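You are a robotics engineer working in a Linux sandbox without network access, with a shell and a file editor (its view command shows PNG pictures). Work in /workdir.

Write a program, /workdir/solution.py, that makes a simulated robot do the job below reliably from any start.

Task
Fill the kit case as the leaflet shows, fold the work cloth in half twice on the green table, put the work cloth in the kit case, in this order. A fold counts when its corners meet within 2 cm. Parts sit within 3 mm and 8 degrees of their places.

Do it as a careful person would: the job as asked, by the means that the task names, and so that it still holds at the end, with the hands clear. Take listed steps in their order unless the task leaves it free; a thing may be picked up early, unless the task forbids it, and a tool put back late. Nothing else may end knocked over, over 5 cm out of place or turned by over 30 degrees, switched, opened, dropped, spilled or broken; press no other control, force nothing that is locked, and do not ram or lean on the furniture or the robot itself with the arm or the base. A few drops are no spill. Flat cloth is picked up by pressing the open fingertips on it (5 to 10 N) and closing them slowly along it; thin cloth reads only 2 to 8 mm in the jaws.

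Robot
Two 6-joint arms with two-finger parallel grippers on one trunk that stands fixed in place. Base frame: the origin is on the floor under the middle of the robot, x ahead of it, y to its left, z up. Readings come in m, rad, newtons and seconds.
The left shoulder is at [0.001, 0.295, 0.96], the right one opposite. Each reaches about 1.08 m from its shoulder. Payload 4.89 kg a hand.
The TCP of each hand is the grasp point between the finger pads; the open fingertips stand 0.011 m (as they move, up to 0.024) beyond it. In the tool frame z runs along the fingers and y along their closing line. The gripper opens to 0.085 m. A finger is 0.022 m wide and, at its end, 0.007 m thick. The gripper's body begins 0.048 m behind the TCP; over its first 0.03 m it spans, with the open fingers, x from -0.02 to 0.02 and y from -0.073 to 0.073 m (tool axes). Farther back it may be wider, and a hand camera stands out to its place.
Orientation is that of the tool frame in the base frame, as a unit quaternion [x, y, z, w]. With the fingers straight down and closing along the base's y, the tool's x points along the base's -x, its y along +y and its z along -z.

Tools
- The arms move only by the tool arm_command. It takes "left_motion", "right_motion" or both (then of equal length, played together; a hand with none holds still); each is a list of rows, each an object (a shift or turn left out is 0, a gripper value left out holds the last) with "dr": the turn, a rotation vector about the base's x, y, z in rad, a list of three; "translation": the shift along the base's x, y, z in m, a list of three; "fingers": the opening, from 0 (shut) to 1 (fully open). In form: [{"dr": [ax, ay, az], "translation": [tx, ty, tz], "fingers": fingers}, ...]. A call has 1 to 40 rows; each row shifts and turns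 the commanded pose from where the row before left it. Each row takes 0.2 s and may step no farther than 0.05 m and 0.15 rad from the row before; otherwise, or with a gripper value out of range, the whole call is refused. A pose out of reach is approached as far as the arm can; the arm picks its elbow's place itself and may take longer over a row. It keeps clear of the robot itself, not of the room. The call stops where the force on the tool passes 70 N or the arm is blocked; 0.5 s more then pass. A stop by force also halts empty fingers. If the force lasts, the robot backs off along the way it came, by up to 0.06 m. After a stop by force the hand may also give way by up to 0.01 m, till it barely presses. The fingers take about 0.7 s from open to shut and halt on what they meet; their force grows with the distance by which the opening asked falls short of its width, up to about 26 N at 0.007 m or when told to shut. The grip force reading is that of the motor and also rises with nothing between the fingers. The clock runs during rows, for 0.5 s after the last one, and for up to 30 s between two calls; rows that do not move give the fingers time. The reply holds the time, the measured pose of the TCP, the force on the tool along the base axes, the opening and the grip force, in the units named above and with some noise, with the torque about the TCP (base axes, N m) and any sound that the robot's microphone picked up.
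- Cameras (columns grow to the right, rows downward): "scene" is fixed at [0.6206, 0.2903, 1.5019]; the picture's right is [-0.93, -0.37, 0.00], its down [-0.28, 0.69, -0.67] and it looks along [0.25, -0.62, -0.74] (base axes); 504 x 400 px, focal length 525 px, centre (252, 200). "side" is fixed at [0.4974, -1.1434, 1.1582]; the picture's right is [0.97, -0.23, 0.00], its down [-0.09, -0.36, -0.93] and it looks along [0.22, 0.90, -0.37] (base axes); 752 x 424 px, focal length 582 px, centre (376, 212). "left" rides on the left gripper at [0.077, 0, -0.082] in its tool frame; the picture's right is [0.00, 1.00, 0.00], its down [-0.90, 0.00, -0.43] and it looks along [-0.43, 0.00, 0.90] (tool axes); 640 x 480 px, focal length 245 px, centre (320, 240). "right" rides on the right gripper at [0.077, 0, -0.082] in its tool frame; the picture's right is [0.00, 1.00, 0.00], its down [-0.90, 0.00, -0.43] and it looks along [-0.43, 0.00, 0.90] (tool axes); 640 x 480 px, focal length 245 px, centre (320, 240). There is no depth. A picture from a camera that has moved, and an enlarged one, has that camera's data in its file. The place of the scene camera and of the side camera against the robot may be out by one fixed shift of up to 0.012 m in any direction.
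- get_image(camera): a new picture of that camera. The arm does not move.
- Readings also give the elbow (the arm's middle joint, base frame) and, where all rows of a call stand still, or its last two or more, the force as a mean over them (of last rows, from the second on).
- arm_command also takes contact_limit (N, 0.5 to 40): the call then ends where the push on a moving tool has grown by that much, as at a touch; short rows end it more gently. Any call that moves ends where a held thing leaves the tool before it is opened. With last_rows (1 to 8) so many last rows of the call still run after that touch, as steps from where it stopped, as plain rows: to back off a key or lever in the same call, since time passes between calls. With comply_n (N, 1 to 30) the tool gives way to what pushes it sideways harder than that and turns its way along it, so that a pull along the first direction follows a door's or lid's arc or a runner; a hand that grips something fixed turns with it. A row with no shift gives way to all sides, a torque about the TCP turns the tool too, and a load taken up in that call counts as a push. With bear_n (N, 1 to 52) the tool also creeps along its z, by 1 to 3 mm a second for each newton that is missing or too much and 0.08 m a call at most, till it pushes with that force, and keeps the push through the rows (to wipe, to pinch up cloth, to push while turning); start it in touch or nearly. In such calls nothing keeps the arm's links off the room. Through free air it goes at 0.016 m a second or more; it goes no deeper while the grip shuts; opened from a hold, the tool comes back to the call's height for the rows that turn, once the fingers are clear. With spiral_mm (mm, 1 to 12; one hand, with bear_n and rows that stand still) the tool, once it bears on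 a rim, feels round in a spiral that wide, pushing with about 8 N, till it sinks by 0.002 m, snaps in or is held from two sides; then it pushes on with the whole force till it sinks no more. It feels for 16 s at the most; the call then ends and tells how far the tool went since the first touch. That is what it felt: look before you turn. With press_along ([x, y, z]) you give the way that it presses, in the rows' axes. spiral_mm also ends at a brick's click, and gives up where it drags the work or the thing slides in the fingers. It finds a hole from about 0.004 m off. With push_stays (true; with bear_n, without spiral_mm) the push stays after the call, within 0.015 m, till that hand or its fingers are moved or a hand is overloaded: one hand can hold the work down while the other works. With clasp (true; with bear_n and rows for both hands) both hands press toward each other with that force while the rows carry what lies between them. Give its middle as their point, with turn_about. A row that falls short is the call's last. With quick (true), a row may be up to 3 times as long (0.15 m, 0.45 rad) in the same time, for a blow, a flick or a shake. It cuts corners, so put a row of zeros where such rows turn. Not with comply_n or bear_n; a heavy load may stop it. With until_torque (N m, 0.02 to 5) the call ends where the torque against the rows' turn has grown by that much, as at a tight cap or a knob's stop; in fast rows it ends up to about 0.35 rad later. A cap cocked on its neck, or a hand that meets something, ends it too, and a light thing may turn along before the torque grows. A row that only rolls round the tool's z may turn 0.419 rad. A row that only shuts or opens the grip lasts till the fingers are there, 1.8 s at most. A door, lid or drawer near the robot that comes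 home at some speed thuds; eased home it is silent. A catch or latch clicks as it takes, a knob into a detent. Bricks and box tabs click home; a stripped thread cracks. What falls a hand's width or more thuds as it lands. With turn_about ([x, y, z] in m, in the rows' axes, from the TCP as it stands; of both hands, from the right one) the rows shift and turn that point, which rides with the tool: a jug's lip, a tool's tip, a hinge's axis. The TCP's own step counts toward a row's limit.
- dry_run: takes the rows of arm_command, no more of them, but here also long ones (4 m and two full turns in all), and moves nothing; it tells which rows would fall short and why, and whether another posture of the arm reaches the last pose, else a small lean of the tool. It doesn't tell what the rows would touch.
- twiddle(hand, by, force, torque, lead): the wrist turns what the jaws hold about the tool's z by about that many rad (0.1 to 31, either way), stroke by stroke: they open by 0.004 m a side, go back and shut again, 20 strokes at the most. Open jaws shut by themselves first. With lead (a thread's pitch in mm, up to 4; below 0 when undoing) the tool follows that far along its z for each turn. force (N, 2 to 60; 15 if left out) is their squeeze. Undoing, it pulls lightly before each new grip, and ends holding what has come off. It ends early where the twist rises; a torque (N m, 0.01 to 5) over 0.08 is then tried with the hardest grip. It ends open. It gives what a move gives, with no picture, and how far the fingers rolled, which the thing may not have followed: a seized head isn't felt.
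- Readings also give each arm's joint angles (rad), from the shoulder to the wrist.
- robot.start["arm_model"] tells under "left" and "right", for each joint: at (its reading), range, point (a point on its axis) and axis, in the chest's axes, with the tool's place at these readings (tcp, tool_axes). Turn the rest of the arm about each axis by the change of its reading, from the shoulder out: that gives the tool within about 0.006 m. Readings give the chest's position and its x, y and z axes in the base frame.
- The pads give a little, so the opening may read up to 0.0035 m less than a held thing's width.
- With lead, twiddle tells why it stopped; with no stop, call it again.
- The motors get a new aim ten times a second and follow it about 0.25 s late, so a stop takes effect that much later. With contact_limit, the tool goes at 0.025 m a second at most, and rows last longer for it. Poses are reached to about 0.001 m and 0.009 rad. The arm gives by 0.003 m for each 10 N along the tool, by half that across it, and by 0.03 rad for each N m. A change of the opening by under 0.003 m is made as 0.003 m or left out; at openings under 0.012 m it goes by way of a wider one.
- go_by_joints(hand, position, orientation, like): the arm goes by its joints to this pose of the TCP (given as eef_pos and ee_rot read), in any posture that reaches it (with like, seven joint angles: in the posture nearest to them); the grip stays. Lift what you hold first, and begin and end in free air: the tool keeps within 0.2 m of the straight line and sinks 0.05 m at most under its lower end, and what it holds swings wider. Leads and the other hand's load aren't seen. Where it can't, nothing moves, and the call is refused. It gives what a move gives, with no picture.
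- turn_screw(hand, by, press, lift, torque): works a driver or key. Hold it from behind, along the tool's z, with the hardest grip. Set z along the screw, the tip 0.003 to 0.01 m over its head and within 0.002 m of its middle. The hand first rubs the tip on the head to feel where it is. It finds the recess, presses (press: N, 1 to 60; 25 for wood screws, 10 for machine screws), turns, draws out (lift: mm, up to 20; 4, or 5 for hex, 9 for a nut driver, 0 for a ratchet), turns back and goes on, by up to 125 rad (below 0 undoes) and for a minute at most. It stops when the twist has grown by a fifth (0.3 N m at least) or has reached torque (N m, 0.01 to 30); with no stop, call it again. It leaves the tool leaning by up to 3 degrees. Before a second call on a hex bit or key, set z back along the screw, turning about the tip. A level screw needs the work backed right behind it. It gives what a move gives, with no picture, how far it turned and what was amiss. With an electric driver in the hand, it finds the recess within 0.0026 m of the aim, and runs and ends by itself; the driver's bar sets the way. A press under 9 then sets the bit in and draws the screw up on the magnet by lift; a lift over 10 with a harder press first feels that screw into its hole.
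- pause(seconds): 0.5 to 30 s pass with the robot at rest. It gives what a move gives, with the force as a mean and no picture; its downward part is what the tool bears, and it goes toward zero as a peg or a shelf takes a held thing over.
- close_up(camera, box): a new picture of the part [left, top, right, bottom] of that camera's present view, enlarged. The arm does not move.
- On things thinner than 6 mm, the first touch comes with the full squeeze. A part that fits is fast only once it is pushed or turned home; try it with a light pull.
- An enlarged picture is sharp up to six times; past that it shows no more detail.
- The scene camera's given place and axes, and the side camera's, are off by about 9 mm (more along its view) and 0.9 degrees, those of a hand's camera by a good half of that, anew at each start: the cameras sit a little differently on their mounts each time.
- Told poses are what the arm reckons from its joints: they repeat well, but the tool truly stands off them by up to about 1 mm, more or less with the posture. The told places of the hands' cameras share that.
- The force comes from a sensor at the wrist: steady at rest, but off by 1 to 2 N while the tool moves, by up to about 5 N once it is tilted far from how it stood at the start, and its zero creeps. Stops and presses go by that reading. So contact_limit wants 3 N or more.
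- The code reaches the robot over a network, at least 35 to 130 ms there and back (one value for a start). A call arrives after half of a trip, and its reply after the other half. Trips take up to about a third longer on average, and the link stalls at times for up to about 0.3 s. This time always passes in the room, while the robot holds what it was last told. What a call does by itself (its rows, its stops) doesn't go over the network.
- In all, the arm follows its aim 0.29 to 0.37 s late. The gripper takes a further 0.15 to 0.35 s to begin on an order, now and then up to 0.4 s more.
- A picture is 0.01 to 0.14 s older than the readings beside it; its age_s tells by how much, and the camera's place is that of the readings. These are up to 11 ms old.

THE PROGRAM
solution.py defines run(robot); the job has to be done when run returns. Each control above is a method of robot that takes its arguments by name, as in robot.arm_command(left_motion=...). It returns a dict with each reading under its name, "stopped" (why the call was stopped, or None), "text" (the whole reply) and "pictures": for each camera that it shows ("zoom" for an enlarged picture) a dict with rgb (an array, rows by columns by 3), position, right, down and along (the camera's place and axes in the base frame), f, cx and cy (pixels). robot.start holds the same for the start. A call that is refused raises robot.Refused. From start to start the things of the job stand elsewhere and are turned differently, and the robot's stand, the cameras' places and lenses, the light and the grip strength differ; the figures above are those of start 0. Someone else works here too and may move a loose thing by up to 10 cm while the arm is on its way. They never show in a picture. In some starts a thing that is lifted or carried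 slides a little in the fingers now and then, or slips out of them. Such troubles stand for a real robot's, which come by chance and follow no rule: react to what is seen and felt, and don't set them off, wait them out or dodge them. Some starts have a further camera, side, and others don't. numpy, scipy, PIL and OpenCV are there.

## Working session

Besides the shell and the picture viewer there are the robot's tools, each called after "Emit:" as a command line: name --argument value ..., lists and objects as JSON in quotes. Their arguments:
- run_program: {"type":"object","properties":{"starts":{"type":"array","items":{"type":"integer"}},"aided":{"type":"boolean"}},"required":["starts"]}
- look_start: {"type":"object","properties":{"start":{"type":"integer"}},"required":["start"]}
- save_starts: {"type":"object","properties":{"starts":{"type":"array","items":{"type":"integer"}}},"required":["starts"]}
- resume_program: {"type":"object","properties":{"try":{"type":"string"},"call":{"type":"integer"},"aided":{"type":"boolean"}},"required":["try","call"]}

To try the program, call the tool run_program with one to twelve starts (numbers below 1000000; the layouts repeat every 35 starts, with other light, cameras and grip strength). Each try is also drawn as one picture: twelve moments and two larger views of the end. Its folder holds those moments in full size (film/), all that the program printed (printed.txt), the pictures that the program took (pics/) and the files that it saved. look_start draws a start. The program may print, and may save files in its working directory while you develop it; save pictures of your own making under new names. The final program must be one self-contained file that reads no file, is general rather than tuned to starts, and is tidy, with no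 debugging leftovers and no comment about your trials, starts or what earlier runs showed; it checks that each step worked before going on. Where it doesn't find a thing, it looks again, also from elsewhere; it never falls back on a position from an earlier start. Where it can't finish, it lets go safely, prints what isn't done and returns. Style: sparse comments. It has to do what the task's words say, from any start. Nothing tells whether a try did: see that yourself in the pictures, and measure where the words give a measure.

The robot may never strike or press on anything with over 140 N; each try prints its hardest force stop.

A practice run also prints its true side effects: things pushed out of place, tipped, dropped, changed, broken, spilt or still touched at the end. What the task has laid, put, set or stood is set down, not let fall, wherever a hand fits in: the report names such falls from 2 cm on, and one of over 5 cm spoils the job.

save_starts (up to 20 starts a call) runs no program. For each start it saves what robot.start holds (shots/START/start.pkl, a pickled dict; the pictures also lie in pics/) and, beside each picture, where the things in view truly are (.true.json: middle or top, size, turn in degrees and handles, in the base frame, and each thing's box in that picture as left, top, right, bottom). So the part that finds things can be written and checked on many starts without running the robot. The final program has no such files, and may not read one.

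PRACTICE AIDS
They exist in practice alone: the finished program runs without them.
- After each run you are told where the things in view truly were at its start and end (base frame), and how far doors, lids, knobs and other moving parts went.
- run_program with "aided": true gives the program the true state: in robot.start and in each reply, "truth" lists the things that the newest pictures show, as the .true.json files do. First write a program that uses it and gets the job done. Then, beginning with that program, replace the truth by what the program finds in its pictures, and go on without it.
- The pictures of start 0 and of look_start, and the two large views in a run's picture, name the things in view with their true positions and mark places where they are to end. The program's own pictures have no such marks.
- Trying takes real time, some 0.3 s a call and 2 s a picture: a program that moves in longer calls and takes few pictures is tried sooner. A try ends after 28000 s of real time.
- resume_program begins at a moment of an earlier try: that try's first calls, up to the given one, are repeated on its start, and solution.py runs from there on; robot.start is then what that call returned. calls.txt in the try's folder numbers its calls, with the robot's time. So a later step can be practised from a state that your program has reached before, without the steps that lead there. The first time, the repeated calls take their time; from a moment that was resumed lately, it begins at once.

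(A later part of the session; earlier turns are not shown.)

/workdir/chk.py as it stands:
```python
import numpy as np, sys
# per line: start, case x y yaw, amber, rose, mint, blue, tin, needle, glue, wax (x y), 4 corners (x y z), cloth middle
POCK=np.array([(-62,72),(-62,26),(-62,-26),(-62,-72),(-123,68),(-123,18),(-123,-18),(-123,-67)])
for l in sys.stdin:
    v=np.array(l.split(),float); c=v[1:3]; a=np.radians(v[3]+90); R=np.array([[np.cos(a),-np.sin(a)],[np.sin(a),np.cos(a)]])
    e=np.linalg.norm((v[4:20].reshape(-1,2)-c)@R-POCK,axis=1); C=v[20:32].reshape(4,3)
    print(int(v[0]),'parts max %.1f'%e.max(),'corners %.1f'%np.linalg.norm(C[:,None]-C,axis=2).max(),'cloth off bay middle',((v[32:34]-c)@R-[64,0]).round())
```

Emit:
run_program --starts '[146,147,148,149,150,151,152,153,154,155,156,157]'

```text
start 146: the program ran to its end; ended at 506 s after 298 calls; force stops 0; side effects: none; picture: runs/078_start146/film.png
truly, at the start (base frame, m): kit case middle [0.791, -0.212, 0.755], turned -98.0 degrees; amber bead tube middle [0.816, -0.031, 0.772], turned -91.0 degrees; rose kit spool middle [0.752, -0.03, 0.766], turned -91.0 degrees; mint kit spool middle [0.817, 0.035, 0.766], turned -91.0 degrees; blue bead tube middle [0.753, 0.036, 0.772], turned -91.0 degrees; clasp tin middle [0.68, -0.027, 0.759], turned -91.0 degrees; needle case middle [0.874, -0.032, 0.77], turned -91.0 degrees; glue stick middle [0.875, 0.034, 0.775], turned -91.0 degrees; wax block middle [0.681, 0.039, 0.76], turned -1.0 degrees; work cloth middle [0.766, -0.482, 0.741], its own corners [[0.632, -0.345, 0.741], [0.629, -0.606, 0.741], [0.892, -0.613, 0.741], [0.895, -0.353, 0.741]], 100% lying open; green table top [0.9, -0.045, 0.74], turned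 -90.0 degrees; kit case top [0.854, -0.221, 0.746], turned -98.0 degrees; goods tray middle [0.77, 0.003, 0.746], turned -91.0 degrees; teal t-shirt middle [0.758, 0.317, 0.762], its own corners (two of the hem, then the upper outer ends) [[0.706, 0.31, 0.745], [0.725, 0.318, 0.742], [0.795, 0.259, 0.741], [0.673, 0.395, 0.741]], the middle of its top edge [0.805, 0.361, 0.742], 23% lying open
truly, at the end (base frame, m): kit case middle [0.797, -0.206, 0.755], turned -99.0 degrees; amber bead tube middle [0.748, -0.125, 0.774], turned -99.0 degrees; rose kit spool middle [0.74, -0.17, 0.768], turned -98.0 degrees; mint kit spool middle [0.733, -0.222, 0.768], turned -98.0 degrees; blue bead tube middle [0.725, -0.267, 0.774], turned -99.0 degrees; clasp tin middle [0.687, -0.12, 0.761], turned -99.0 degrees; needle case middle [0.679, -0.168, 0.772], turned -99.0 degrees; glue stick middle [0.673, -0.205, 0.777], turned -99.0 degrees; wax block middle [0.666, -0.252, 0.762], turned -99.0 degrees; work cloth middle [0.862, -0.216, 0.751], its own corners [[0.787, -0.269, 0.747], [0.789, -0.264, 0.752], [0.79, -0.266, 0.751], [0.796, -0.271, 0.749]], 27% lying open; green table top [0.9, -0.045, 0.74], turned -90.0 degrees; kit case top [0.861, -0.216, 0.746], turned -99.0 degrees; kit leaflet middle [1.105, -0.171, 0.873], turned -91.0 degrees; goods tray middle [0.77, 0.003, 0.746], turned -91.0 degrees; teal t-shirt middle [0.758, 0.317, 0.762], its own corners (two of the hem, then the upper outer ends) [[0.706, 0.31, 0.745], [0.725, 0.318, 0.742], [0.795, 0.259, 0.741], [0.673, 0.395, 0.741]], the middle of its top edge [0.805, 0.361, 0.742], 23% lying open
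The kit case is filled, and the folded cloth lies in it.

start 147: the program ran to its end; ended at 451 s after 295 calls; force stops 0; side effects: none; picture: runs/078_start147/film.png
truly, at the start (base frame, m): kit case middle [0.766, -0.241, 0.755], turned -90.0 degrees; amber bead tube middle [0.801, -0.083, 0.772], turned -90.0 degrees; rose kit spool middle [0.737, -0.083, 0.766], turned -90.0 degrees; mint kit spool middle [0.801, -0.017, 0.766], turned -90.0 degrees; blue bead tube middle [0.737, -0.017, 0.772], turned -90.0 degrees; clasp tin middle [0.665, -0.082, 0.759], turned -90.0 degrees; needle case middle [0.859, -0.083, 0.77], turned -90.0 degrees; glue stick middle [0.859, -0.017, 0.775], turned -90.0 degrees; wax block middle [0.665, -0.015, 0.76], turned 0.0 degrees; work cloth middle [0.761, -0.55, 0.741], its own corners [[0.627, -0.414, 0.741], [0.625, -0.675, 0.741], [0.887, -0.681, 0.741], [0.89, -0.421, 0.741]], 100% lying open; green table top [0.9, -0.095, 0.74], turned -90.0 degrees; kit case top [0.83, -0.241, 0.746], turned -90.0 degrees; goods tray middle [0.755, -0.05, 0.746], turned -90.0 degrees; teal t-shirt middle [0.757, 0.267, 0.762], its own corners (two of the hem, then the upper outer ends) [[0.706, 0.26, 0.745], [0.725, 0.269, 0.742], [0.795, 0.21, 0.741], [0.673, 0.345, 0.741]], the middle of its top edge [0.805, 0.311, 0.742], 23% lying open; calculator middle [0.45, -0.83, 0.81], turned 174.0 degrees
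truly, at the end (base frame, m): kit case middle [0.762, -0.238, 0.755], turned -90.0 degrees; amber bead tube middle [0.7, -0.165, 0.774], turned -97.0 degrees; rose kit spool middle [0.7, -0.212, 0.768], turned -90.0 degrees; mint kit spool middle [0.701, -0.263, 0.768], turned -89.0 degrees; blue bead tube middle [0.7, -0.309, 0.774], turned -90.0 degrees; clasp tin middle [0.64, -0.17, 0.761], turned -89.0 degrees; needle case middle [0.64, -0.22, 0.772], turned -89.0 degrees; glue stick middle [0.64, -0.256, 0.777], turned -90.0 degrees; wax block middle [0.64, -0.305, 0.762], turned -89.0 degrees; work cloth middle [0.828, -0.234, 0.751], its own corners [[0.767, -0.299, 0.747], [0.766, -0.29, 0.752], [0.764, -0.296, 0.751], [0.77, -0.298, 0.749]], 27% lying open; green table top [0.9, -0.095, 0.74], turned -90.0 degrees; kit case top [0.826, -0.238, 0.746], turned -90.0 degrees; kit leaflet middle [1.081, -0.291, 0.873], turned -96.0 degrees; goods tray middle [0.755, -0.05, 0.746], turned -90.0 degrees; teal t-shirt middle [0.757, 0.267, 0.762], its own corners (two of the hem, then the upper outer ends) [[0.706, 0.26, 0.745], [0.725, 0.269, 0.742], [0.795, 0.21, 0.741], [0.673, 0.345, 0.741]], the middle of its top edge [0.805, 0.311, 0.742], 23% lying open
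The kit case is filled, and the folded cloth lies in it.

start 148: the program ran to its end; ended at 463 s after 299 calls; force stops 0; side effects: none; picture: runs/078_start148/film.png
truly, at the start (base frame, m): kit case middle [0.783, -0.14, 0.755], turned -90.0 degrees; amber bead tube middle [0.79, 0.021, 0.772], turned -88.0 degrees; rose kit spool middle [0.726, 0.018, 0.766], turned -88.0 degrees; mint kit spool middle [0.787, 0.086, 0.766], turned -88.0 degrees; blue bead tube middle [0.723, 0.084, 0.772], turned -88.0 degrees; clasp tin middle [0.654, 0.016, 0.759], turned -88.0 degrees; needle case middle [0.848, 0.023, 0.77], turned -88.0 degrees; glue stick middle [0.845, 0.089, 0.775], turned -88.0 degrees; wax block middle [0.651, 0.083, 0.76], turned 2.0 degrees; work cloth middle [0.837, -0.445, 0.741], its own corners [[0.689, -0.324, 0.741], [0.714, -0.583, 0.741], [0.975, -0.562, 0.741], [0.951, -0.303, 0.741]], 100% lying open; green table top [0.9, 0.005, 0.74], turned -90.0 degrees; kit case top [0.847, -0.14, 0.746], turned -90.0 degrees; goods tray middle [0.742, 0.052, 0.746], turned -88.0 degrees; calculator middle [0.45, -0.73, 0.81], turned 174.0 degrees; teal t-shirt middle [0.757, 0.367, 0.762], its own corners (two of the hem, then the upper outer ends) [[0.706, 0.36, 0.745], [0.725, 0.369, 0.742], [0.795, 0.31, 0.741], [0.673, 0.445, 0.741]], the middle of its top edge [0.805, 0.411, 0.742], 23% lying open
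truly, at the end (base frame, m): kit case middle [0.784, -0.137, 0.755], turned -90.0 degrees; amber bead tube middle [0.723, -0.064, 0.774], turned -90.0 degrees; rose kit spool middle [0.723, -0.111, 0.768], turned -91.0 degrees; mint kit spool middle [0.723, -0.162, 0.768], turned -89.0 degrees; blue bead tube middle [0.722, -0.208, 0.774], turned -91.0 degrees; clasp tin middle [0.662, -0.068, 0.761], turned -89.0 degrees; needle case middle [0.661, -0.118, 0.772], turned -90.0 degrees; glue stick middle [0.661, -0.154, 0.777], turned -90.0 degrees; wax block middle [0.661, -0.202, 0.762], turned -90.0 degrees; work cloth middle [0.85, -0.133, 0.752], its own corners [[0.786, -0.194, 0.747], [0.787, -0.19, 0.752], [0.784, -0.196, 0.75], [0.789, -0.194, 0.749]], 26% lying open; green table top [0.9, 0.005, 0.74], turned -90.0 degrees; kit case top [0.848, -0.137, 0.746], turned -90.0 degrees; kit leaflet middle [1.075, 0.0, 0.873], turned -91.0 degrees; goods tray middle [0.742, 0.052, 0.746], turned -88.0 degrees; teal t-shirt middle [0.757, 0.367, 0.762], its own corners (two of the hem, then the upper outer ends) [[0.706, 0.36, 0.745], [0.725, 0.369, 0.742], [0.795, 0.31, 0.741], [0.673, 0.445, 0.741]], the middle of its top edge [0.805, 0.411, 0.742], 23% lying open
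The kit case is filled, and the folded cloth lies in it.

start 149: the program ran to its end; ended at 451 s after 288 calls; force stops 0; side effects: none; picture: runs/078_start149/film.png
truly, at the start (base frame, m): kit case middle [0.787, -0.198, 0.755], turned -88.0 degrees; amber bead tube middle [0.801, -0.033, 0.772], turned -90.0 degrees; rose kit spool middle [0.737, -0.033, 0.766], turned -90.0 degrees; mint kit spool middle [0.801, 0.033, 0.766], turned -90.0 degrees; blue bead tube middle [0.737, 0.033, 0.772], turned -90.0 degrees; clasp tin middle [0.665, -0.032, 0.759], turned -90.0 degrees; needle case middle [0.859, -0.033, 0.77], turned -90.0 degrees; glue stick middle [0.859, 0.033, 0.775], turned -90.0 degrees; wax block middle [0.665, 0.035, 0.76], turned 0.0 degrees; work cloth middle [0.803, -0.477, 0.741], its own corners [[0.644, -0.37, 0.741], [0.693, -0.626, 0.741], [0.952, -0.58, 0.741], [0.903, -0.325, 0.741]], 100% lying open; green table top [0.9, -0.045, 0.74], turned -90.0 degrees; kit case top [0.851, -0.196, 0.746], turned -88.0 degrees; goods tray middle [0.755, 0.0, 0.746], turned -90.0 degrees; teal t-shirt middle [0.757, 0.317, 0.762], its own corners (two of the hem, then the upper outer ends) [[0.706, 0.31, 0.745], [0.725, 0.319, 0.742], [0.795, 0.26, 0.741], [0.673, 0.395, 0.741]], the middle of its top edge [0.805, 0.361, 0.742], 23% lying open
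truly, at the end (base frame, m): kit case middle [0.787, -0.196, 0.755], turned -88.0 degrees; amber bead tube middle [0.723, -0.126, 0.774], turned -89.0 degrees; rose kit spool middle [0.725, -0.172, 0.768], turned -89.0 degrees; mint kit spool middle [0.726, -0.224, 0.768], turned -88.0 degrees; blue bead tube middle [0.727, -0.27, 0.774], turned -88.0 degrees; clasp tin middle [0.663, -0.132, 0.761], turned -89.0 degrees; needle case middle [0.664, -0.182, 0.772], turned -84.0 degrees; glue stick middle [0.665, -0.218, 0.777], turned -88.0 degrees; wax block middle [0.666, -0.266, 0.762], turned -88.0 degrees; work cloth middle [0.852, -0.194, 0.751], its own corners [[0.789, -0.258, 0.747], [0.79, -0.249, 0.753], [0.789, -0.257, 0.751], [0.793, -0.258, 0.749]], 27% lying open; green table top [0.9, -0.045, 0.74], turned -90.0 degrees; kit case top [0.851, -0.195, 0.746], turned -88.0 degrees; kit leaflet middle [1.11, -0.091, 0.873], turned -92.0 degrees; goods tray middle [0.755, 0.0, 0.746], turned -90.0 degrees; teal t-shirt middle [0.757, 0.317, 0.762], its own corners (two of the hem, then the upper outer ends) [[0.706, 0.31, 0.745], [0.725, 0.319, 0.742], [0.795, 0.26, 0.741], [0.673, 0.395, 0.741]], the middle of its top edge [0.805, 0.361, 0.742], 23% lying open
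The kit case is filled, and the folded cloth lies in it.

start 150: the program ran to its end; ended at 408 s after 283 calls; force stops 0; side effects: none; picture: runs/078_start150/film.png
truly, at the start (base frame, m): kit case middle [0.78, -0.146, 0.755], turned -93.0 degrees; amber bead tube middle [0.801, 0.017, 0.772], turned -90.0 degrees; rose kit spool middle [0.737, 0.017, 0.766], turned -90.0 degrees; mint kit spool middle [0.801, 0.083, 0.766], turned -90.0 degrees; blue bead tube middle [0.737, 0.083, 0.772], turned -90.0 degrees; clasp tin middle [0.665, 0.018, 0.759], turned -90.0 degrees; needle case middle [0.859, 0.017, 0.77], turned -90.0 degrees; glue stick middle [0.859, 0.083, 0.775], turned -90.0 degrees; wax block middle [0.665, 0.085, 0.76], turned 0.0 degrees; work cloth middle [0.735, -0.424, 0.741], its own corners [[0.613, -0.277, 0.741], [0.589, -0.536, 0.741], [0.85, -0.564, 0.741], [0.874, -0.305, 0.741]], 100% lying open; green table top [0.9, 0.005, 0.74], turned -90.0 degrees; kit case top [0.844, -0.15, 0.746], turned -93.0 degrees; goods tray middle [0.755, 0.05, 0.746], turned -90.0 degrees; teal t-shirt middle [0.757, 0.367, 0.762], its own corners (two of the hem, then the upper outer ends) [[0.706, 0.36, 0.745], [0.725, 0.369, 0.742], [0.795, 0.31, 0.741], [0.673, 0.445, 0.741]], the middle of its top edge [0.805, 0.411, 0.742], 23% lying open
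truly, at the end (base frame, m): kit case middle [0.778, -0.144, 0.755], turned -93.0 degrees; amber bead tube middle [0.72, -0.068, 0.774], turned -93.0 degrees; rose kit spool middle [0.718, -0.114, 0.768], turned -93.0 degrees; mint kit spool middle [0.714, -0.166, 0.768], turned -93.0 degrees; blue bead tube middle [0.713, -0.212, 0.774], turned -93.0 degrees; clasp tin middle [0.66, -0.069, 0.761], turned -94.0 degrees; needle case middle [0.656, -0.119, 0.772], turned -93.0 degrees; glue stick middle [0.655, -0.155, 0.777], turned -93.0 degrees; wax block middle [0.652, -0.204, 0.762], turned -93.0 degrees; work cloth middle [0.843, -0.145, 0.751], its own corners [[0.773, -0.202, 0.747], [0.778, -0.197, 0.752], [0.774, -0.202, 0.751], [0.777, -0.203, 0.748]], 27% lying open; green table top [0.9, 0.005, 0.74], turned -90.0 degrees; kit case top [0.842, -0.147, 0.746], turned -93.0 degrees; kit leaflet middle [1.105, -0.136, 0.873], turned -87.0 degrees; goods tray middle [0.755, 0.05, 0.746], turned -90.0 degrees; teal t-shirt middle [0.757, 0.367, 0.762], its own corners (two of the hem, then the upper outer ends) [[0.706, 0.36, 0.745], [0.725, 0.369, 0.742], [0.795, 0.31, 0.741], [0.673, 0.445, 0.741]], the middle of its top edge [0.805, 0.411, 0.742], 23% lying open
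The kit case is filled, and the folded cloth lies in it.

start 151: the program ran to its end; ended at 482 s after 295 calls; force stops 0; side effects: none; picture: runs/078_start151/film.png
truly, at the start (base frame, m): kit case middle [0.778, -0.158, 0.755], turned -89.0 degrees; amber bead tube middle [0.806, 0.018, 0.772], turned -94.0 degrees; rose kit spool middle [0.742, 0.022, 0.766], turned -94.0 degrees; mint kit spool middle [0.81, 0.084, 0.766], turned -94.0 degrees; blue bead tube middle [0.747, 0.088, 0.772], turned -94.0 degrees; clasp tin middle [0.671, 0.027, 0.759], turned -94.0 degrees; needle case middle [0.864, 0.014, 0.77], turned -94.0 degrees; glue stick middle [0.868, 0.08, 0.775], turned -94.0 degrees; wax block middle [0.675, 0.094, 0.76], turned -4.0 degrees; work cloth middle [0.795, -0.442, 0.741], its own corners [[0.672, -0.296, 0.741], [0.649, -0.555, 0.741], [0.911, -0.582, 0.741], [0.933, -0.323, 0.741]], 100% lying open; green table top [0.9, 0.005, 0.74], turned -90.0 degrees; kit case top [0.842, -0.157, 0.746], turned -89.0 degrees; goods tray middle [0.762, 0.054, 0.746], turned -94.0 degrees; teal t-shirt middle [0.758, 0.367, 0.762], its own corners (two of the hem, then the upper outer ends) [[0.706, 0.36, 0.745], [0.725, 0.368, 0.742], [0.795, 0.309, 0.741], [0.673, 0.445, 0.741]], the middle of its top edge [0.805, 0.411, 0.742], 23% lying open
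truly, at the end (base frame, m): kit case middle [0.784, -0.155, 0.755], turned -90.0 degrees; amber bead tube middle [0.722, -0.082, 0.774], turned -90.0 degrees; rose kit spool middle [0.723, -0.129, 0.768], turned -90.0 degrees; mint kit spool middle [0.723, -0.18, 0.768], turned -88.0 degrees; blue bead tube middle [0.722, -0.226, 0.774], turned -90.0 degrees; clasp tin middle [0.661, -0.086, 0.761], turned -90.0 degrees; needle case middle [0.661, -0.136, 0.772], turned -84.0 degrees; glue stick middle [0.662, -0.172, 0.777], turned -89.0 degrees; wax block middle [0.66, -0.222, 0.762], turned -90.0 degrees; work cloth middle [0.85, -0.154, 0.752], its own corners [[0.785, -0.214, 0.747], [0.788, -0.211, 0.752], [0.786, -0.216, 0.75], [0.79, -0.214, 0.748]], 27% lying open; green table top [0.9, 0.005, 0.74], turned -90.0 degrees; kit case top [0.848, -0.155, 0.746], turned -90.0 degrees; kit leaflet middle [1.087, -0.158, 0.873], turned -82.0 degrees; goods tray middle [0.762, 0.054, 0.746], turned -94.0 degrees; teal t-shirt middle [0.758, 0.367, 0.762], its own corners (two of the hem, then the upper outer ends) [[0.706, 0.36, 0.745], [0.725, 0.368, 0.742], [0.795, 0.309, 0.741], [0.673, 0.445, 0.741]], the middle of its top edge [0.805, 0.411, 0.742], 23% lying open
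The kit case is filled, and the folded cloth lies in it.

start 152: the program ran to its end; ended at 416 s after 285 calls; force stops 0; side effects: none; picture: runs/078_start152/film.png
truly, at the start (base frame, m): kit case middle [0.752, -0.158, 0.755], turned -93.0 degrees; amber bead tube middle [0.836, 0.016, 0.772], turned -85.0 degrees; rose kit spool middle [0.772, 0.011, 0.766], turned -85.0 degrees; mint kit spool middle [0.83, 0.082, 0.766], turned -85.0 degrees; blue bead tube middle [0.766, 0.076, 0.772], turned -85.0 degrees; clasp tin middle [0.7, 0.006, 0.759], turned -85.0 degrees; needle case middle [0.893, 0.021, 0.77], turned -85.0 degrees; glue stick middle [0.888, 0.087, 0.775], turned -85.0 degrees; wax block middle [0.694, 0.072, 0.76], turned 5.0 degrees; work cloth middle [0.707, -0.404, 0.741], its own corners [[0.573, -0.269, 0.741], [0.571, -0.529, 0.741], [0.834, -0.535, 0.741], [0.836, -0.274, 0.741]], 100% lying open; green table top [0.9, 0.005, 0.74], turned -90.0 degrees; kit case top [0.816, -0.161, 0.746], turned -93.0 degrees; goods tray middle [0.787, 0.045, 0.746], turned -85.0 degrees; calculator middle [0.45, -0.73, 0.81], turned 174.0 degrees; teal t-shirt middle [0.757, 0.367, 0.762], its own corners (two of the hem, then the upper outer ends) [[0.706, 0.36, 0.745], [0.725, 0.369, 0.742], [0.795, 0.31, 0.741], [0.673, 0.445, 0.741]], the middle of its top edge [0.805, 0.411, 0.742], 23% lying open
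truly, at the end (base frame, m): kit case middle [0.75, -0.157, 0.755], turned -92.0 degrees; amber bead tube middle [0.691, -0.082, 0.774], turned -92.0 degrees; rose kit spool middle [0.689, -0.128, 0.768], turned -92.0 degrees; mint kit spool middle [0.687, -0.18, 0.768], turned -92.0 degrees; blue bead tube middle [0.686, -0.226, 0.774], turned -92.0 degrees; clasp tin middle [0.631, -0.085, 0.761], turned -91.0 degrees; needle case middle [0.628, -0.134, 0.772], turned -92.0 degrees; glue stick middle [0.627, -0.169, 0.777], turned -91.0 degrees; wax block middle [0.624, -0.22, 0.762], turned -92.0 degrees; work cloth middle [0.814, -0.157, 0.751], its own corners [[0.746, -0.216, 0.747], [0.751, -0.213, 0.752], [0.748, -0.217, 0.75], [0.752, -0.217, 0.749]], 26% lying open; green table top [0.9, 0.005, 0.74], turned -90.0 degrees; kit case top [0.814, -0.159, 0.746], turned -92.0 degrees; kit leaflet middle [1.071, -0.057, 0.873], turned -90.0 degrees; goods tray middle [0.787, 0.045, 0.746], turned -85.0 degrees; teal t-shirt middle [0.757, 0.367, 0.762], its own corners (two of the hem, then the upper outer ends) [[0.706, 0.36, 0.745], [0.725, 0.369, 0.742], [0.795, 0.31, 0.741], [0.673, 0.445, 0.741]], the middle of its top edge [0.805, 0.411, 0.742], 23% lying open
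The kit case is filled, and the folded cloth lies in it.

start 153: the program ran to its end; ended at 427 s after 289 calls; force stops 0; side effects: none; picture: runs/078_start153/film.png
truly, at the start (base frame, m): kit case middle [0.747, -0.139, 0.755], turned -91.0 degrees; amber bead tube middle [0.801, 0.017, 0.772], turned -90.0 degrees; rose kit spool middle [0.737, 0.017, 0.766], turned -90.0 degrees; mint kit spool middle [0.801, 0.083, 0.766], turned -90.0 degrees; blue bead tube middle [0.737, 0.083, 0.772], turned -90.0 degrees; clasp tin middle [0.665, 0.018, 0.759], turned -90.0 degrees; needle case middle [0.859, 0.017, 0.77], turned -90.0 degrees; glue stick middle [0.859, 0.083, 0.775], turned -90.0 degrees; wax block middle [0.665, 0.085, 0.76], turned 0.0 degrees; work cloth middle [0.831, -0.413, 0.741], its own corners [[0.707, -0.268, 0.741], [0.687, -0.527, 0.741], [0.948, -0.551, 0.741], [0.969, -0.292, 0.741]], 100% lying open; green table top [0.9, 0.005, 0.74], turned -90.0 degrees; kit case top [0.811, -0.14, 0.746], turned -91.0 degrees; goods tray middle [0.755, 0.05, 0.746], turned -90.0 degrees
truly, at the end (base frame, m): kit case middle [0.745, -0.136, 0.755], turned -91.0 degrees; amber bead tube middle [0.683, -0.063, 0.774], turned -90.0 degrees; rose kit spool middle [0.683, -0.11, 0.768], turned -90.0 degrees; mint kit spool middle [0.682, -0.162, 0.768], turned -89.0 degrees; blue bead tube middle [0.682, -0.208, 0.774], turned -93.0 degrees; clasp tin middle [0.623, -0.067, 0.761], turned -89.0 degrees; needle case middle [0.622, -0.117, 0.772], turned -87.0 degrees; glue stick middle [0.622, -0.153, 0.777], turned -90.0 degrees; wax block middle [0.621, -0.202, 0.762], turned -90.0 degrees; work cloth middle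 [0.809, -0.136, 0.751], its own corners [[0.743, -0.197, 0.747], [0.742, -0.193, 0.752], [0.743, -0.194, 0.75], [0.75, -0.198, 0.749]], 28% lying open; green table top [0.9, 0.005, 0.74], turned -90.0 degrees; kit case top [0.809, -0.137, 0.746], turned -91.0 degrees; goods tray middle [0.755, 0.05, 0.746], turned -90.0 degrees; kit leaflet middle [1.102, -0.089, 0.873], turned -94.0 degrees; teal t-shirt middle [0.757, 0.367, 0.762], its own corners (two of the hem, then the upper outer ends) [[0.706, 0.36, 0.745], [0.725, 0.369, 0.742], [0.795, 0.31, 0.741], [0.673, 0.445, 0.741]], the middle of its top edge [0.805, 0.411, 0.742], 23% lying open
The kit case is filled, and the folded cloth lies in it.

start 154: the program ran to its end; ended at 464 s after 292 calls; force stops 0; side effects: none; picture: runs/078_start154/film.png
truly, at the start (base frame, m): kit case middle [0.842, -0.212, 0.755], turned -95.0 degrees; amber bead tube middle [0.866, -0.032, 0.772], turned -88.0 degrees; rose kit spool middle [0.802, -0.035, 0.766], turned -88.0 degrees; mint kit spool middle [0.863, 0.034, 0.766], turned -88.0 degrees; blue bead tube middle [0.799, 0.031, 0.772], turned -88.0 degrees; clasp tin middle [0.73, -0.037, 0.759], turned -88.0 degrees; needle case middle [0.924, -0.029, 0.77], turned -88.0 degrees; glue stick middle [0.921, 0.036, 0.775], turned -88.0 degrees; wax block middle [0.727, 0.03, 0.76], turned 2.0 degrees; work cloth middle [0.789, -0.46, 0.741], its own corners [[0.655, -0.325, 0.741], [0.653, -0.586, 0.741], [0.916, -0.59, 0.741], [0.917, -0.33, 0.741]], 100% lying open; green table top [0.95, -0.045, 0.74], turned -90.0 degrees; kit case top [0.905, -0.217, 0.746], turned -95.0 degrees; teal t-shirt middle [0.807, 0.317, 0.762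], its own corners (two of the hem, then the upper outer ends) [[0.756, 0.31, 0.745], [0.775, 0.319, 0.742], [0.845, 0.26, 0.741], [0.723, 0.395, 0.741]], the middle of its top edge [0.855, 0.361, 0.742], 23% lying open; goods tray middle [0.819, -0.001, 0.746], turned -88.0 degrees; calculator middle [0.5, -0.78, 0.81], turned 174.0 degrees
truly, at the end (base frame, m): kit case middle [0.842, -0.209, 0.755], turned -94.0 degrees; amber bead tube middle [0.786, -0.132, 0.774], turned -96.0 degrees; rose kit spool middle [0.783, -0.179, 0.768], turned -94.0 degrees; mint kit spool middle [0.779, -0.23, 0.768], turned -94.0 degrees; blue bead tube middle [0.775, -0.276, 0.774], turned -94.0 degrees; clasp tin middle [0.725, -0.133, 0.761], turned -94.0 degrees; needle case middle [0.721, -0.182, 0.772], turned -94.0 degrees; glue stick middle [0.718, -0.219, 0.777], turned -98.0 degrees; wax block middle [0.715, -0.267, 0.762], turned -93.0 degrees; work cloth middle [0.906, -0.211, 0.751], its own corners [[0.836, -0.269, 0.747], [0.839, -0.26, 0.752], [0.837, -0.268, 0.751], [0.84, -0.269, 0.749]], 27% lying open; green table top [0.95, -0.045, 0.74], turned -90.0 degrees; kit case top [0.906, -0.214, 0.746], turned -94.0 degrees; kit leaflet middle [1.133, -0.154, 0.873], turned -87.0 degrees; goods tray middle [0.819, -0.001, 0.746], turned -88.0 degrees
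The kit case is filled, and the folded cloth lies in it.

start 155: the program ran to its end; ended at 420 s after 283 calls; force stops 0; side effects: none; picture: runs/078_start155/film.png
truly, at the start (base frame, m): kit case middle [0.775, -0.151, 0.755], turned -95.0 degrees; amber bead tube middle [0.835, 0.022, 0.772], turned -88.0 degrees; rose kit spool middle [0.771, 0.02, 0.766], turned -88.0 degrees; mint kit spool middle [0.833, 0.088, 0.766], turned -88.0 degrees; blue bead tube middle [0.769, 0.086, 0.772], turned -88.0 degrees; clasp tin middle [0.699, 0.019, 0.759], turned -88.0 degrees; needle case middle [0.893, 0.024, 0.77], turned -88.0 degrees; glue stick middle [0.891, 0.09, 0.775], turned -88.0 degrees; wax block middle [0.697, 0.086, 0.76], turned 2.0 degrees; work cloth middle [0.766, -0.432, 0.741], its own corners [[0.632, -0.295, 0.741], [0.629, -0.556, 0.741], [0.892, -0.563, 0.741], [0.895, -0.303, 0.741]], 100% lying open; green table top [0.9, 0.005, 0.74], turned -90.0 degrees; kit case top [0.838, -0.157, 0.746], turned -95.0 degrees
truly, at the end (base frame, m): kit case middle [0.777, -0.15, 0.755], turned -95.0 degrees; amber bead tube middle [0.722, -0.072, 0.774], turned -95.0 degrees; rose kit spool middle [0.718, -0.118, 0.768], turned -95.0 degrees; mint kit spool middle [0.713, -0.17, 0.768], turned -95.0 degrees; blue bead tube middle [0.709, -0.215, 0.774], turned -95.0 degrees; clasp tin middle [0.66, -0.07, 0.761], turned -95.0 degrees; needle case middle [0.656, -0.12, 0.772], turned -95.0 degrees; glue stick middle [0.653, -0.157, 0.777], turned -95.0 degrees; wax block middle [0.649, -0.204, 0.762], turned -95.0 degrees; work cloth middle [0.843, -0.151, 0.751], its own corners [[0.77, -0.204, 0.747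], [0.776, -0.201, 0.752], [0.772, -0.206, 0.75], [0.775, -0.206, 0.748]], 27% lying open; green table top [0.9, 0.005, 0.74], turned -90.0 degrees; kit case top [0.841, -0.156, 0.746], turned -95.0 degrees; kit leaflet middle [1.104, -0.084, 0.873], turned -93.0 degrees; goods tray middle [0.788, 0.054, 0.746], turned -88.0 degrees; teal t-shirt middle [0.758, 0.367, 0.762], its own corners (two of the hem, then the upper outer ends) [[0.706, 0.36, 0.745], [0.725, 0.368, 0.742], [0.795, 0.309, 0.741], [0.673, 0.445, 0.741]], the middle of its top edge [0.805, 0.411, 0.742], 23% lying open
The kit case is filled, and the folded cloth lies in it.

start 156: the program ran to its end; ended at 457 s after 294 calls; force stops 0; side effects: none; picture: runs/078_start156/film.png
truly, at the start (base frame, m): kit case middle [0.824, -0.199, 0.755], turned -93.0 degrees; amber bead tube middle [0.828, -0.036, 0.772], turned -89.0 degrees; rose kit spool middle [0.764, -0.037, 0.766], turned -89.0 degrees; mint kit spool middle [0.828, 0.03, 0.766], turned -89.0 degrees; blue bead tube middle [0.764, 0.029, 0.772], turned -89.0 degrees; clasp tin middle [0.692, -0.036, 0.759], turned -89.0 degrees; needle case middle [0.886, -0.035, 0.77], turned -89.0 degrees; glue stick middle [0.886, 0.031, 0.775], turned -89.0 degrees; wax block middle [0.692, 0.031, 0.76], turned 1.0 degrees; work cloth middle [0.762, -0.482, 0.741], its own corners [[0.62, -0.354, 0.741], [0.632, -0.614, 0.741], [0.894, -0.606, 0.741], [0.883, -0.346, 0.741]], 100% lying open; green table top [0.95, -0.045, 0.74], turned -90.0 degrees; kit case top [0.888, -0.202, 0.746], turned -93.0 degrees; goods tray middle [0.782, -0.004, 0.746], turned -89.0 degrees; calculator middle [0.5, -0.78,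 0.81], turned 174.0 degrees
truly, at the end (base frame, m): kit case middle [0.823, -0.197, 0.755], turned -93.0 degrees; amber bead tube middle [0.765, -0.122, 0.774], turned -94.0 degrees; rose kit spool middle [0.763, -0.168, 0.768], turned -93.0 degrees; mint kit spool middle [0.761, -0.22, 0.768], turned -93.0 degrees; blue bead tube middle [0.758, -0.266, 0.774], turned -93.0 degrees; clasp tin middle [0.705, -0.124, 0.761], turned -88.0 degrees; needle case middle [0.701, -0.173, 0.772], turned -93.0 degrees; glue stick middle [0.7, -0.209, 0.777], turned -94.0 degrees; wax block middle [0.698, -0.258, 0.762], turned -93.0 degrees; work cloth middle [0.881, -0.202, 0.751], its own corners [[0.814, -0.258, 0.747], [0.815, -0.258, 0.752], [0.814, -0.26, 0.75], [0.819, -0.26, 0.748]], 27% lying open; green table top [0.95, -0.045, 0.74], turned -90.0 degrees; kit case top [0.887, -0.2, 0.746], turned -93.0 degrees; kit leaflet middle [1.127, -0.171, 0.873], turned -88.0 degrees; goods tray middle [0.782, -0.004, 0.746], turned -89.0 degrees
The kit case is filled, and the folded cloth lies in it.

start 157: the program ran to its end; ended at 420 s after 291 calls; force stops 0; side effects: none; picture: runs/078_start157/film.png
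truly, at the start (base frame, m): kit case middle [0.781, -0.209, 0.755], turned -89.0 degrees; amber bead tube middle [0.796, -0.036, 0.772], turned -91.0 degrees; rose kit spool middle [0.732, -0.035, 0.766], turned -91.0 degrees; mint kit spool middle [0.797, 0.03, 0.766], turned -91.0 degrees; blue bead tube middle [0.733, 0.031, 0.772], turned -91.0 degrees; clasp tin middle [0.66, -0.033, 0.759], turned -91.0 degrees; needle case middle [0.854, -0.037, 0.77], turned -91.0 degrees; glue stick middle [0.855, 0.029, 0.775], turned -91.0 degrees; wax block middle [0.661, 0.034, 0.76], turned -1.0 degrees; work cloth middle [0.832, -0.501, 0.741], its own corners [[0.691, -0.372, 0.741], [0.703, -0.632, 0.741], [0.965, -0.624, 0.741], [0.954, -0.364, 0.741]], 100% lying open; green table top [0.9, -0.045, 0.74], turned -90.0 degrees; kit case top [0.845, -0.208, 0.746], turned -89.0 degrees; goods tray middle [0.75, -0.002, 0.746], turned -91.0 degrees; calculator middle [0.45, -0.78, 0.81], turned 174.0 degrees; teal t-shirt middle [0.758, 0.317, 0.762], its own corners (two of the hem, then the upper outer ends) [[0.706, 0.31, 0.745], [0.725, 0.318, 0.742], [0.795, 0.259, 0.741], [0.673, 0.395, 0.741]], the middle of its top edge [0.805, 0.361, 0.742], 23% lying open
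truly, at the end (base frame, m): kit case middle [0.781, -0.207, 0.755], turned -89.0 degrees; amber bead tube middle [0.718, -0.135, 0.774], turned -90.0 degrees; rose kit spool middle [0.719, -0.182, 0.768], turned -88.0 degrees; mint kit spool middle [0.719, -0.233, 0.768], turned -89.0 degrees; blue bead tube middle [0.72, -0.279, 0.774], turned -90.0 degrees; clasp tin middle [0.657, -0.14, 0.761], turned -89.0 degrees; needle case middle [0.658, -0.19, 0.772], turned -89.0 degrees; glue stick middle [0.659, -0.226, 0.777], turned -89.0 degrees; wax block middle [0.659, -0.276, 0.762], turned -89.0 degrees; work cloth middle [0.846, -0.2, 0.751], its own corners [[0.78, -0.261, 0.747], [0.784, -0.256, 0.752], [0.781, -0.263, 0.75], [0.785, -0.262, 0.748]], 27% lying open; green table top [0.9, -0.045, 0.74], turned -90.0 degrees; kit case top [0.845, -0.206, 0.746], turned -89.0 degrees; kit leaflet middle [1.093, -0.149, 0.873], turned -85.0 degrees; goods tray middle [0.75, -0.002, 0.746], turned -91.0 degrees; teal t-shirt middle [0.758, 0.317, 0.762], its own corners (two of the hem, then the upper outer ends) [[0.706, 0.31, 0.745], [0.725, 0.318, 0.742], [0.795, 0.259, 0.741], [0.673, 0.395, 0.741]], the middle of its top edge [0.805, 0.361, 0.742], 23% lying open
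The kit case is filled, and the folded cloth lies in it.
```

```bash
cd /workdir && python3 chk.py <<'E'
146 797 -206 -99 748 -125 740 -170 733 -222 725 -267 687 -120 679 -168 673 -205 666 -252 787 -269 747 789 -264 752 790 -266 751 796 -271 749 862 -216
147 762 -238 -90 700 -165 700 -212 701 -263 700 -309 640 -170 640 -220 640 -256 640 -305 767 -299 747 766 -290 752 764 -296 751 770 -298 749 828 -234
148 784 -137 -90 723 -64 723 -111 723 -162 722 -208 662 -68 661 -118 661 -154 661 -202 786 -194 747 787 -190 752 784 -196 750 789 -194 749 850 -133
149 787 -196 -88 723 -126 725 -172 726 -224 727 -270 663 -132 664 -182 665 -218 666 -266 789 -258 747 790 -249 753 789 -257 751 793 -258 749 852 -194
150 778 -144 -93 720 -68 718 -114 714 -166 713 -212 660 -69 656 -119 655 -155 652 -204 773 -202 747 778 -197 752 774 -202 751 777 -203 748 843 -145
151 784 -155 -90 722 -82 723 -129 723 -180 722 -226 661 -86 661 -136 662 -172 660 -222 785 -214 747 788 -211 752 786 -216 750 790 -214 748 850 -154
152 750 -157 -92 691 -82 689 -128 687 -180 686 -226 631 -85 628 -134 627 -169 624 -220 746 -216 747 751 -213 752 748 -217 750 752 -217 749 814 -157
153 745 -136 -91 683 -63 683 -110 682 -162 682 -208 623 -67 622 -117 622 -153 621 -202 743 -197 747 742 -193 752 743 -194 750 750 -198 749 809 -136
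154 842 -209 -94 786 -132 783 -179 779 -230 775 -276 725 -133 721 -182 718 -219 715 -267 836 -269 747 839 -260 752 837 -268 751 840 -269 749 906 -211
155 777 -150 -95 722 -72 718 -118 713 -170 709 -215 660 -70 656 -120 653 -157 649 -204 770 -204 747 776 -201 752 772 -206 750 775 -206 748 843 -151
156 823 -197 -93 765 -122 763 -168 761 -220 758 -266 705 -124 701 -173 700 -209 698 -258 814 -258 747 815 -258 752 814 -260 750 819 -260 748 881 -202
157 781 -207 -89 718 -135 719 -182 719 -233 720 -279 657 -140 658 -190 659 -226 659 -276 780 -261 747 784 -256 752 781 -263 750 785 -262 748 846 -200
E
cat runs/078_start1*/printed.txt | sort | uniq -c
```

```text
146 parts max 1.3 corners 10.3 cloth off bay middle [2. 0.]
147 parts max 1.4 corners 10.3 cloth off bay middle [2. 4.]
148 parts max 2.0 corners 7.0 cloth off bay middle [2. 4.]
149 parts max 1.3 corners 10.9 cloth off bay middle [ 1. -0.]
150 parts max 1.4 corners 8.7 cloth off bay middle [1. 2.]
151 parts max 1.4 corners 6.6 cloth off bay middle [2. 1.]
152 parts max 1.8 corners 7.7 cloth off bay middle [-0.  2.]
153 parts max 1.3 corners 9.9 cloth off bay middle [-0.  1.]
154 parts max 1.2 corners 10.7 cloth off bay middle [-0.  2.]
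155 parts max 2.1 corners 8.4 cloth off bay middle [2. 5.]
156 parts max 1.9 corners 6.0 cloth off bay middle [-6. -2.]
157 parts max 1.3 corners 8.1 cloth off bay middle [1. 6.]
     12 The kit case is filled, and the folded cloth lies in it.
```

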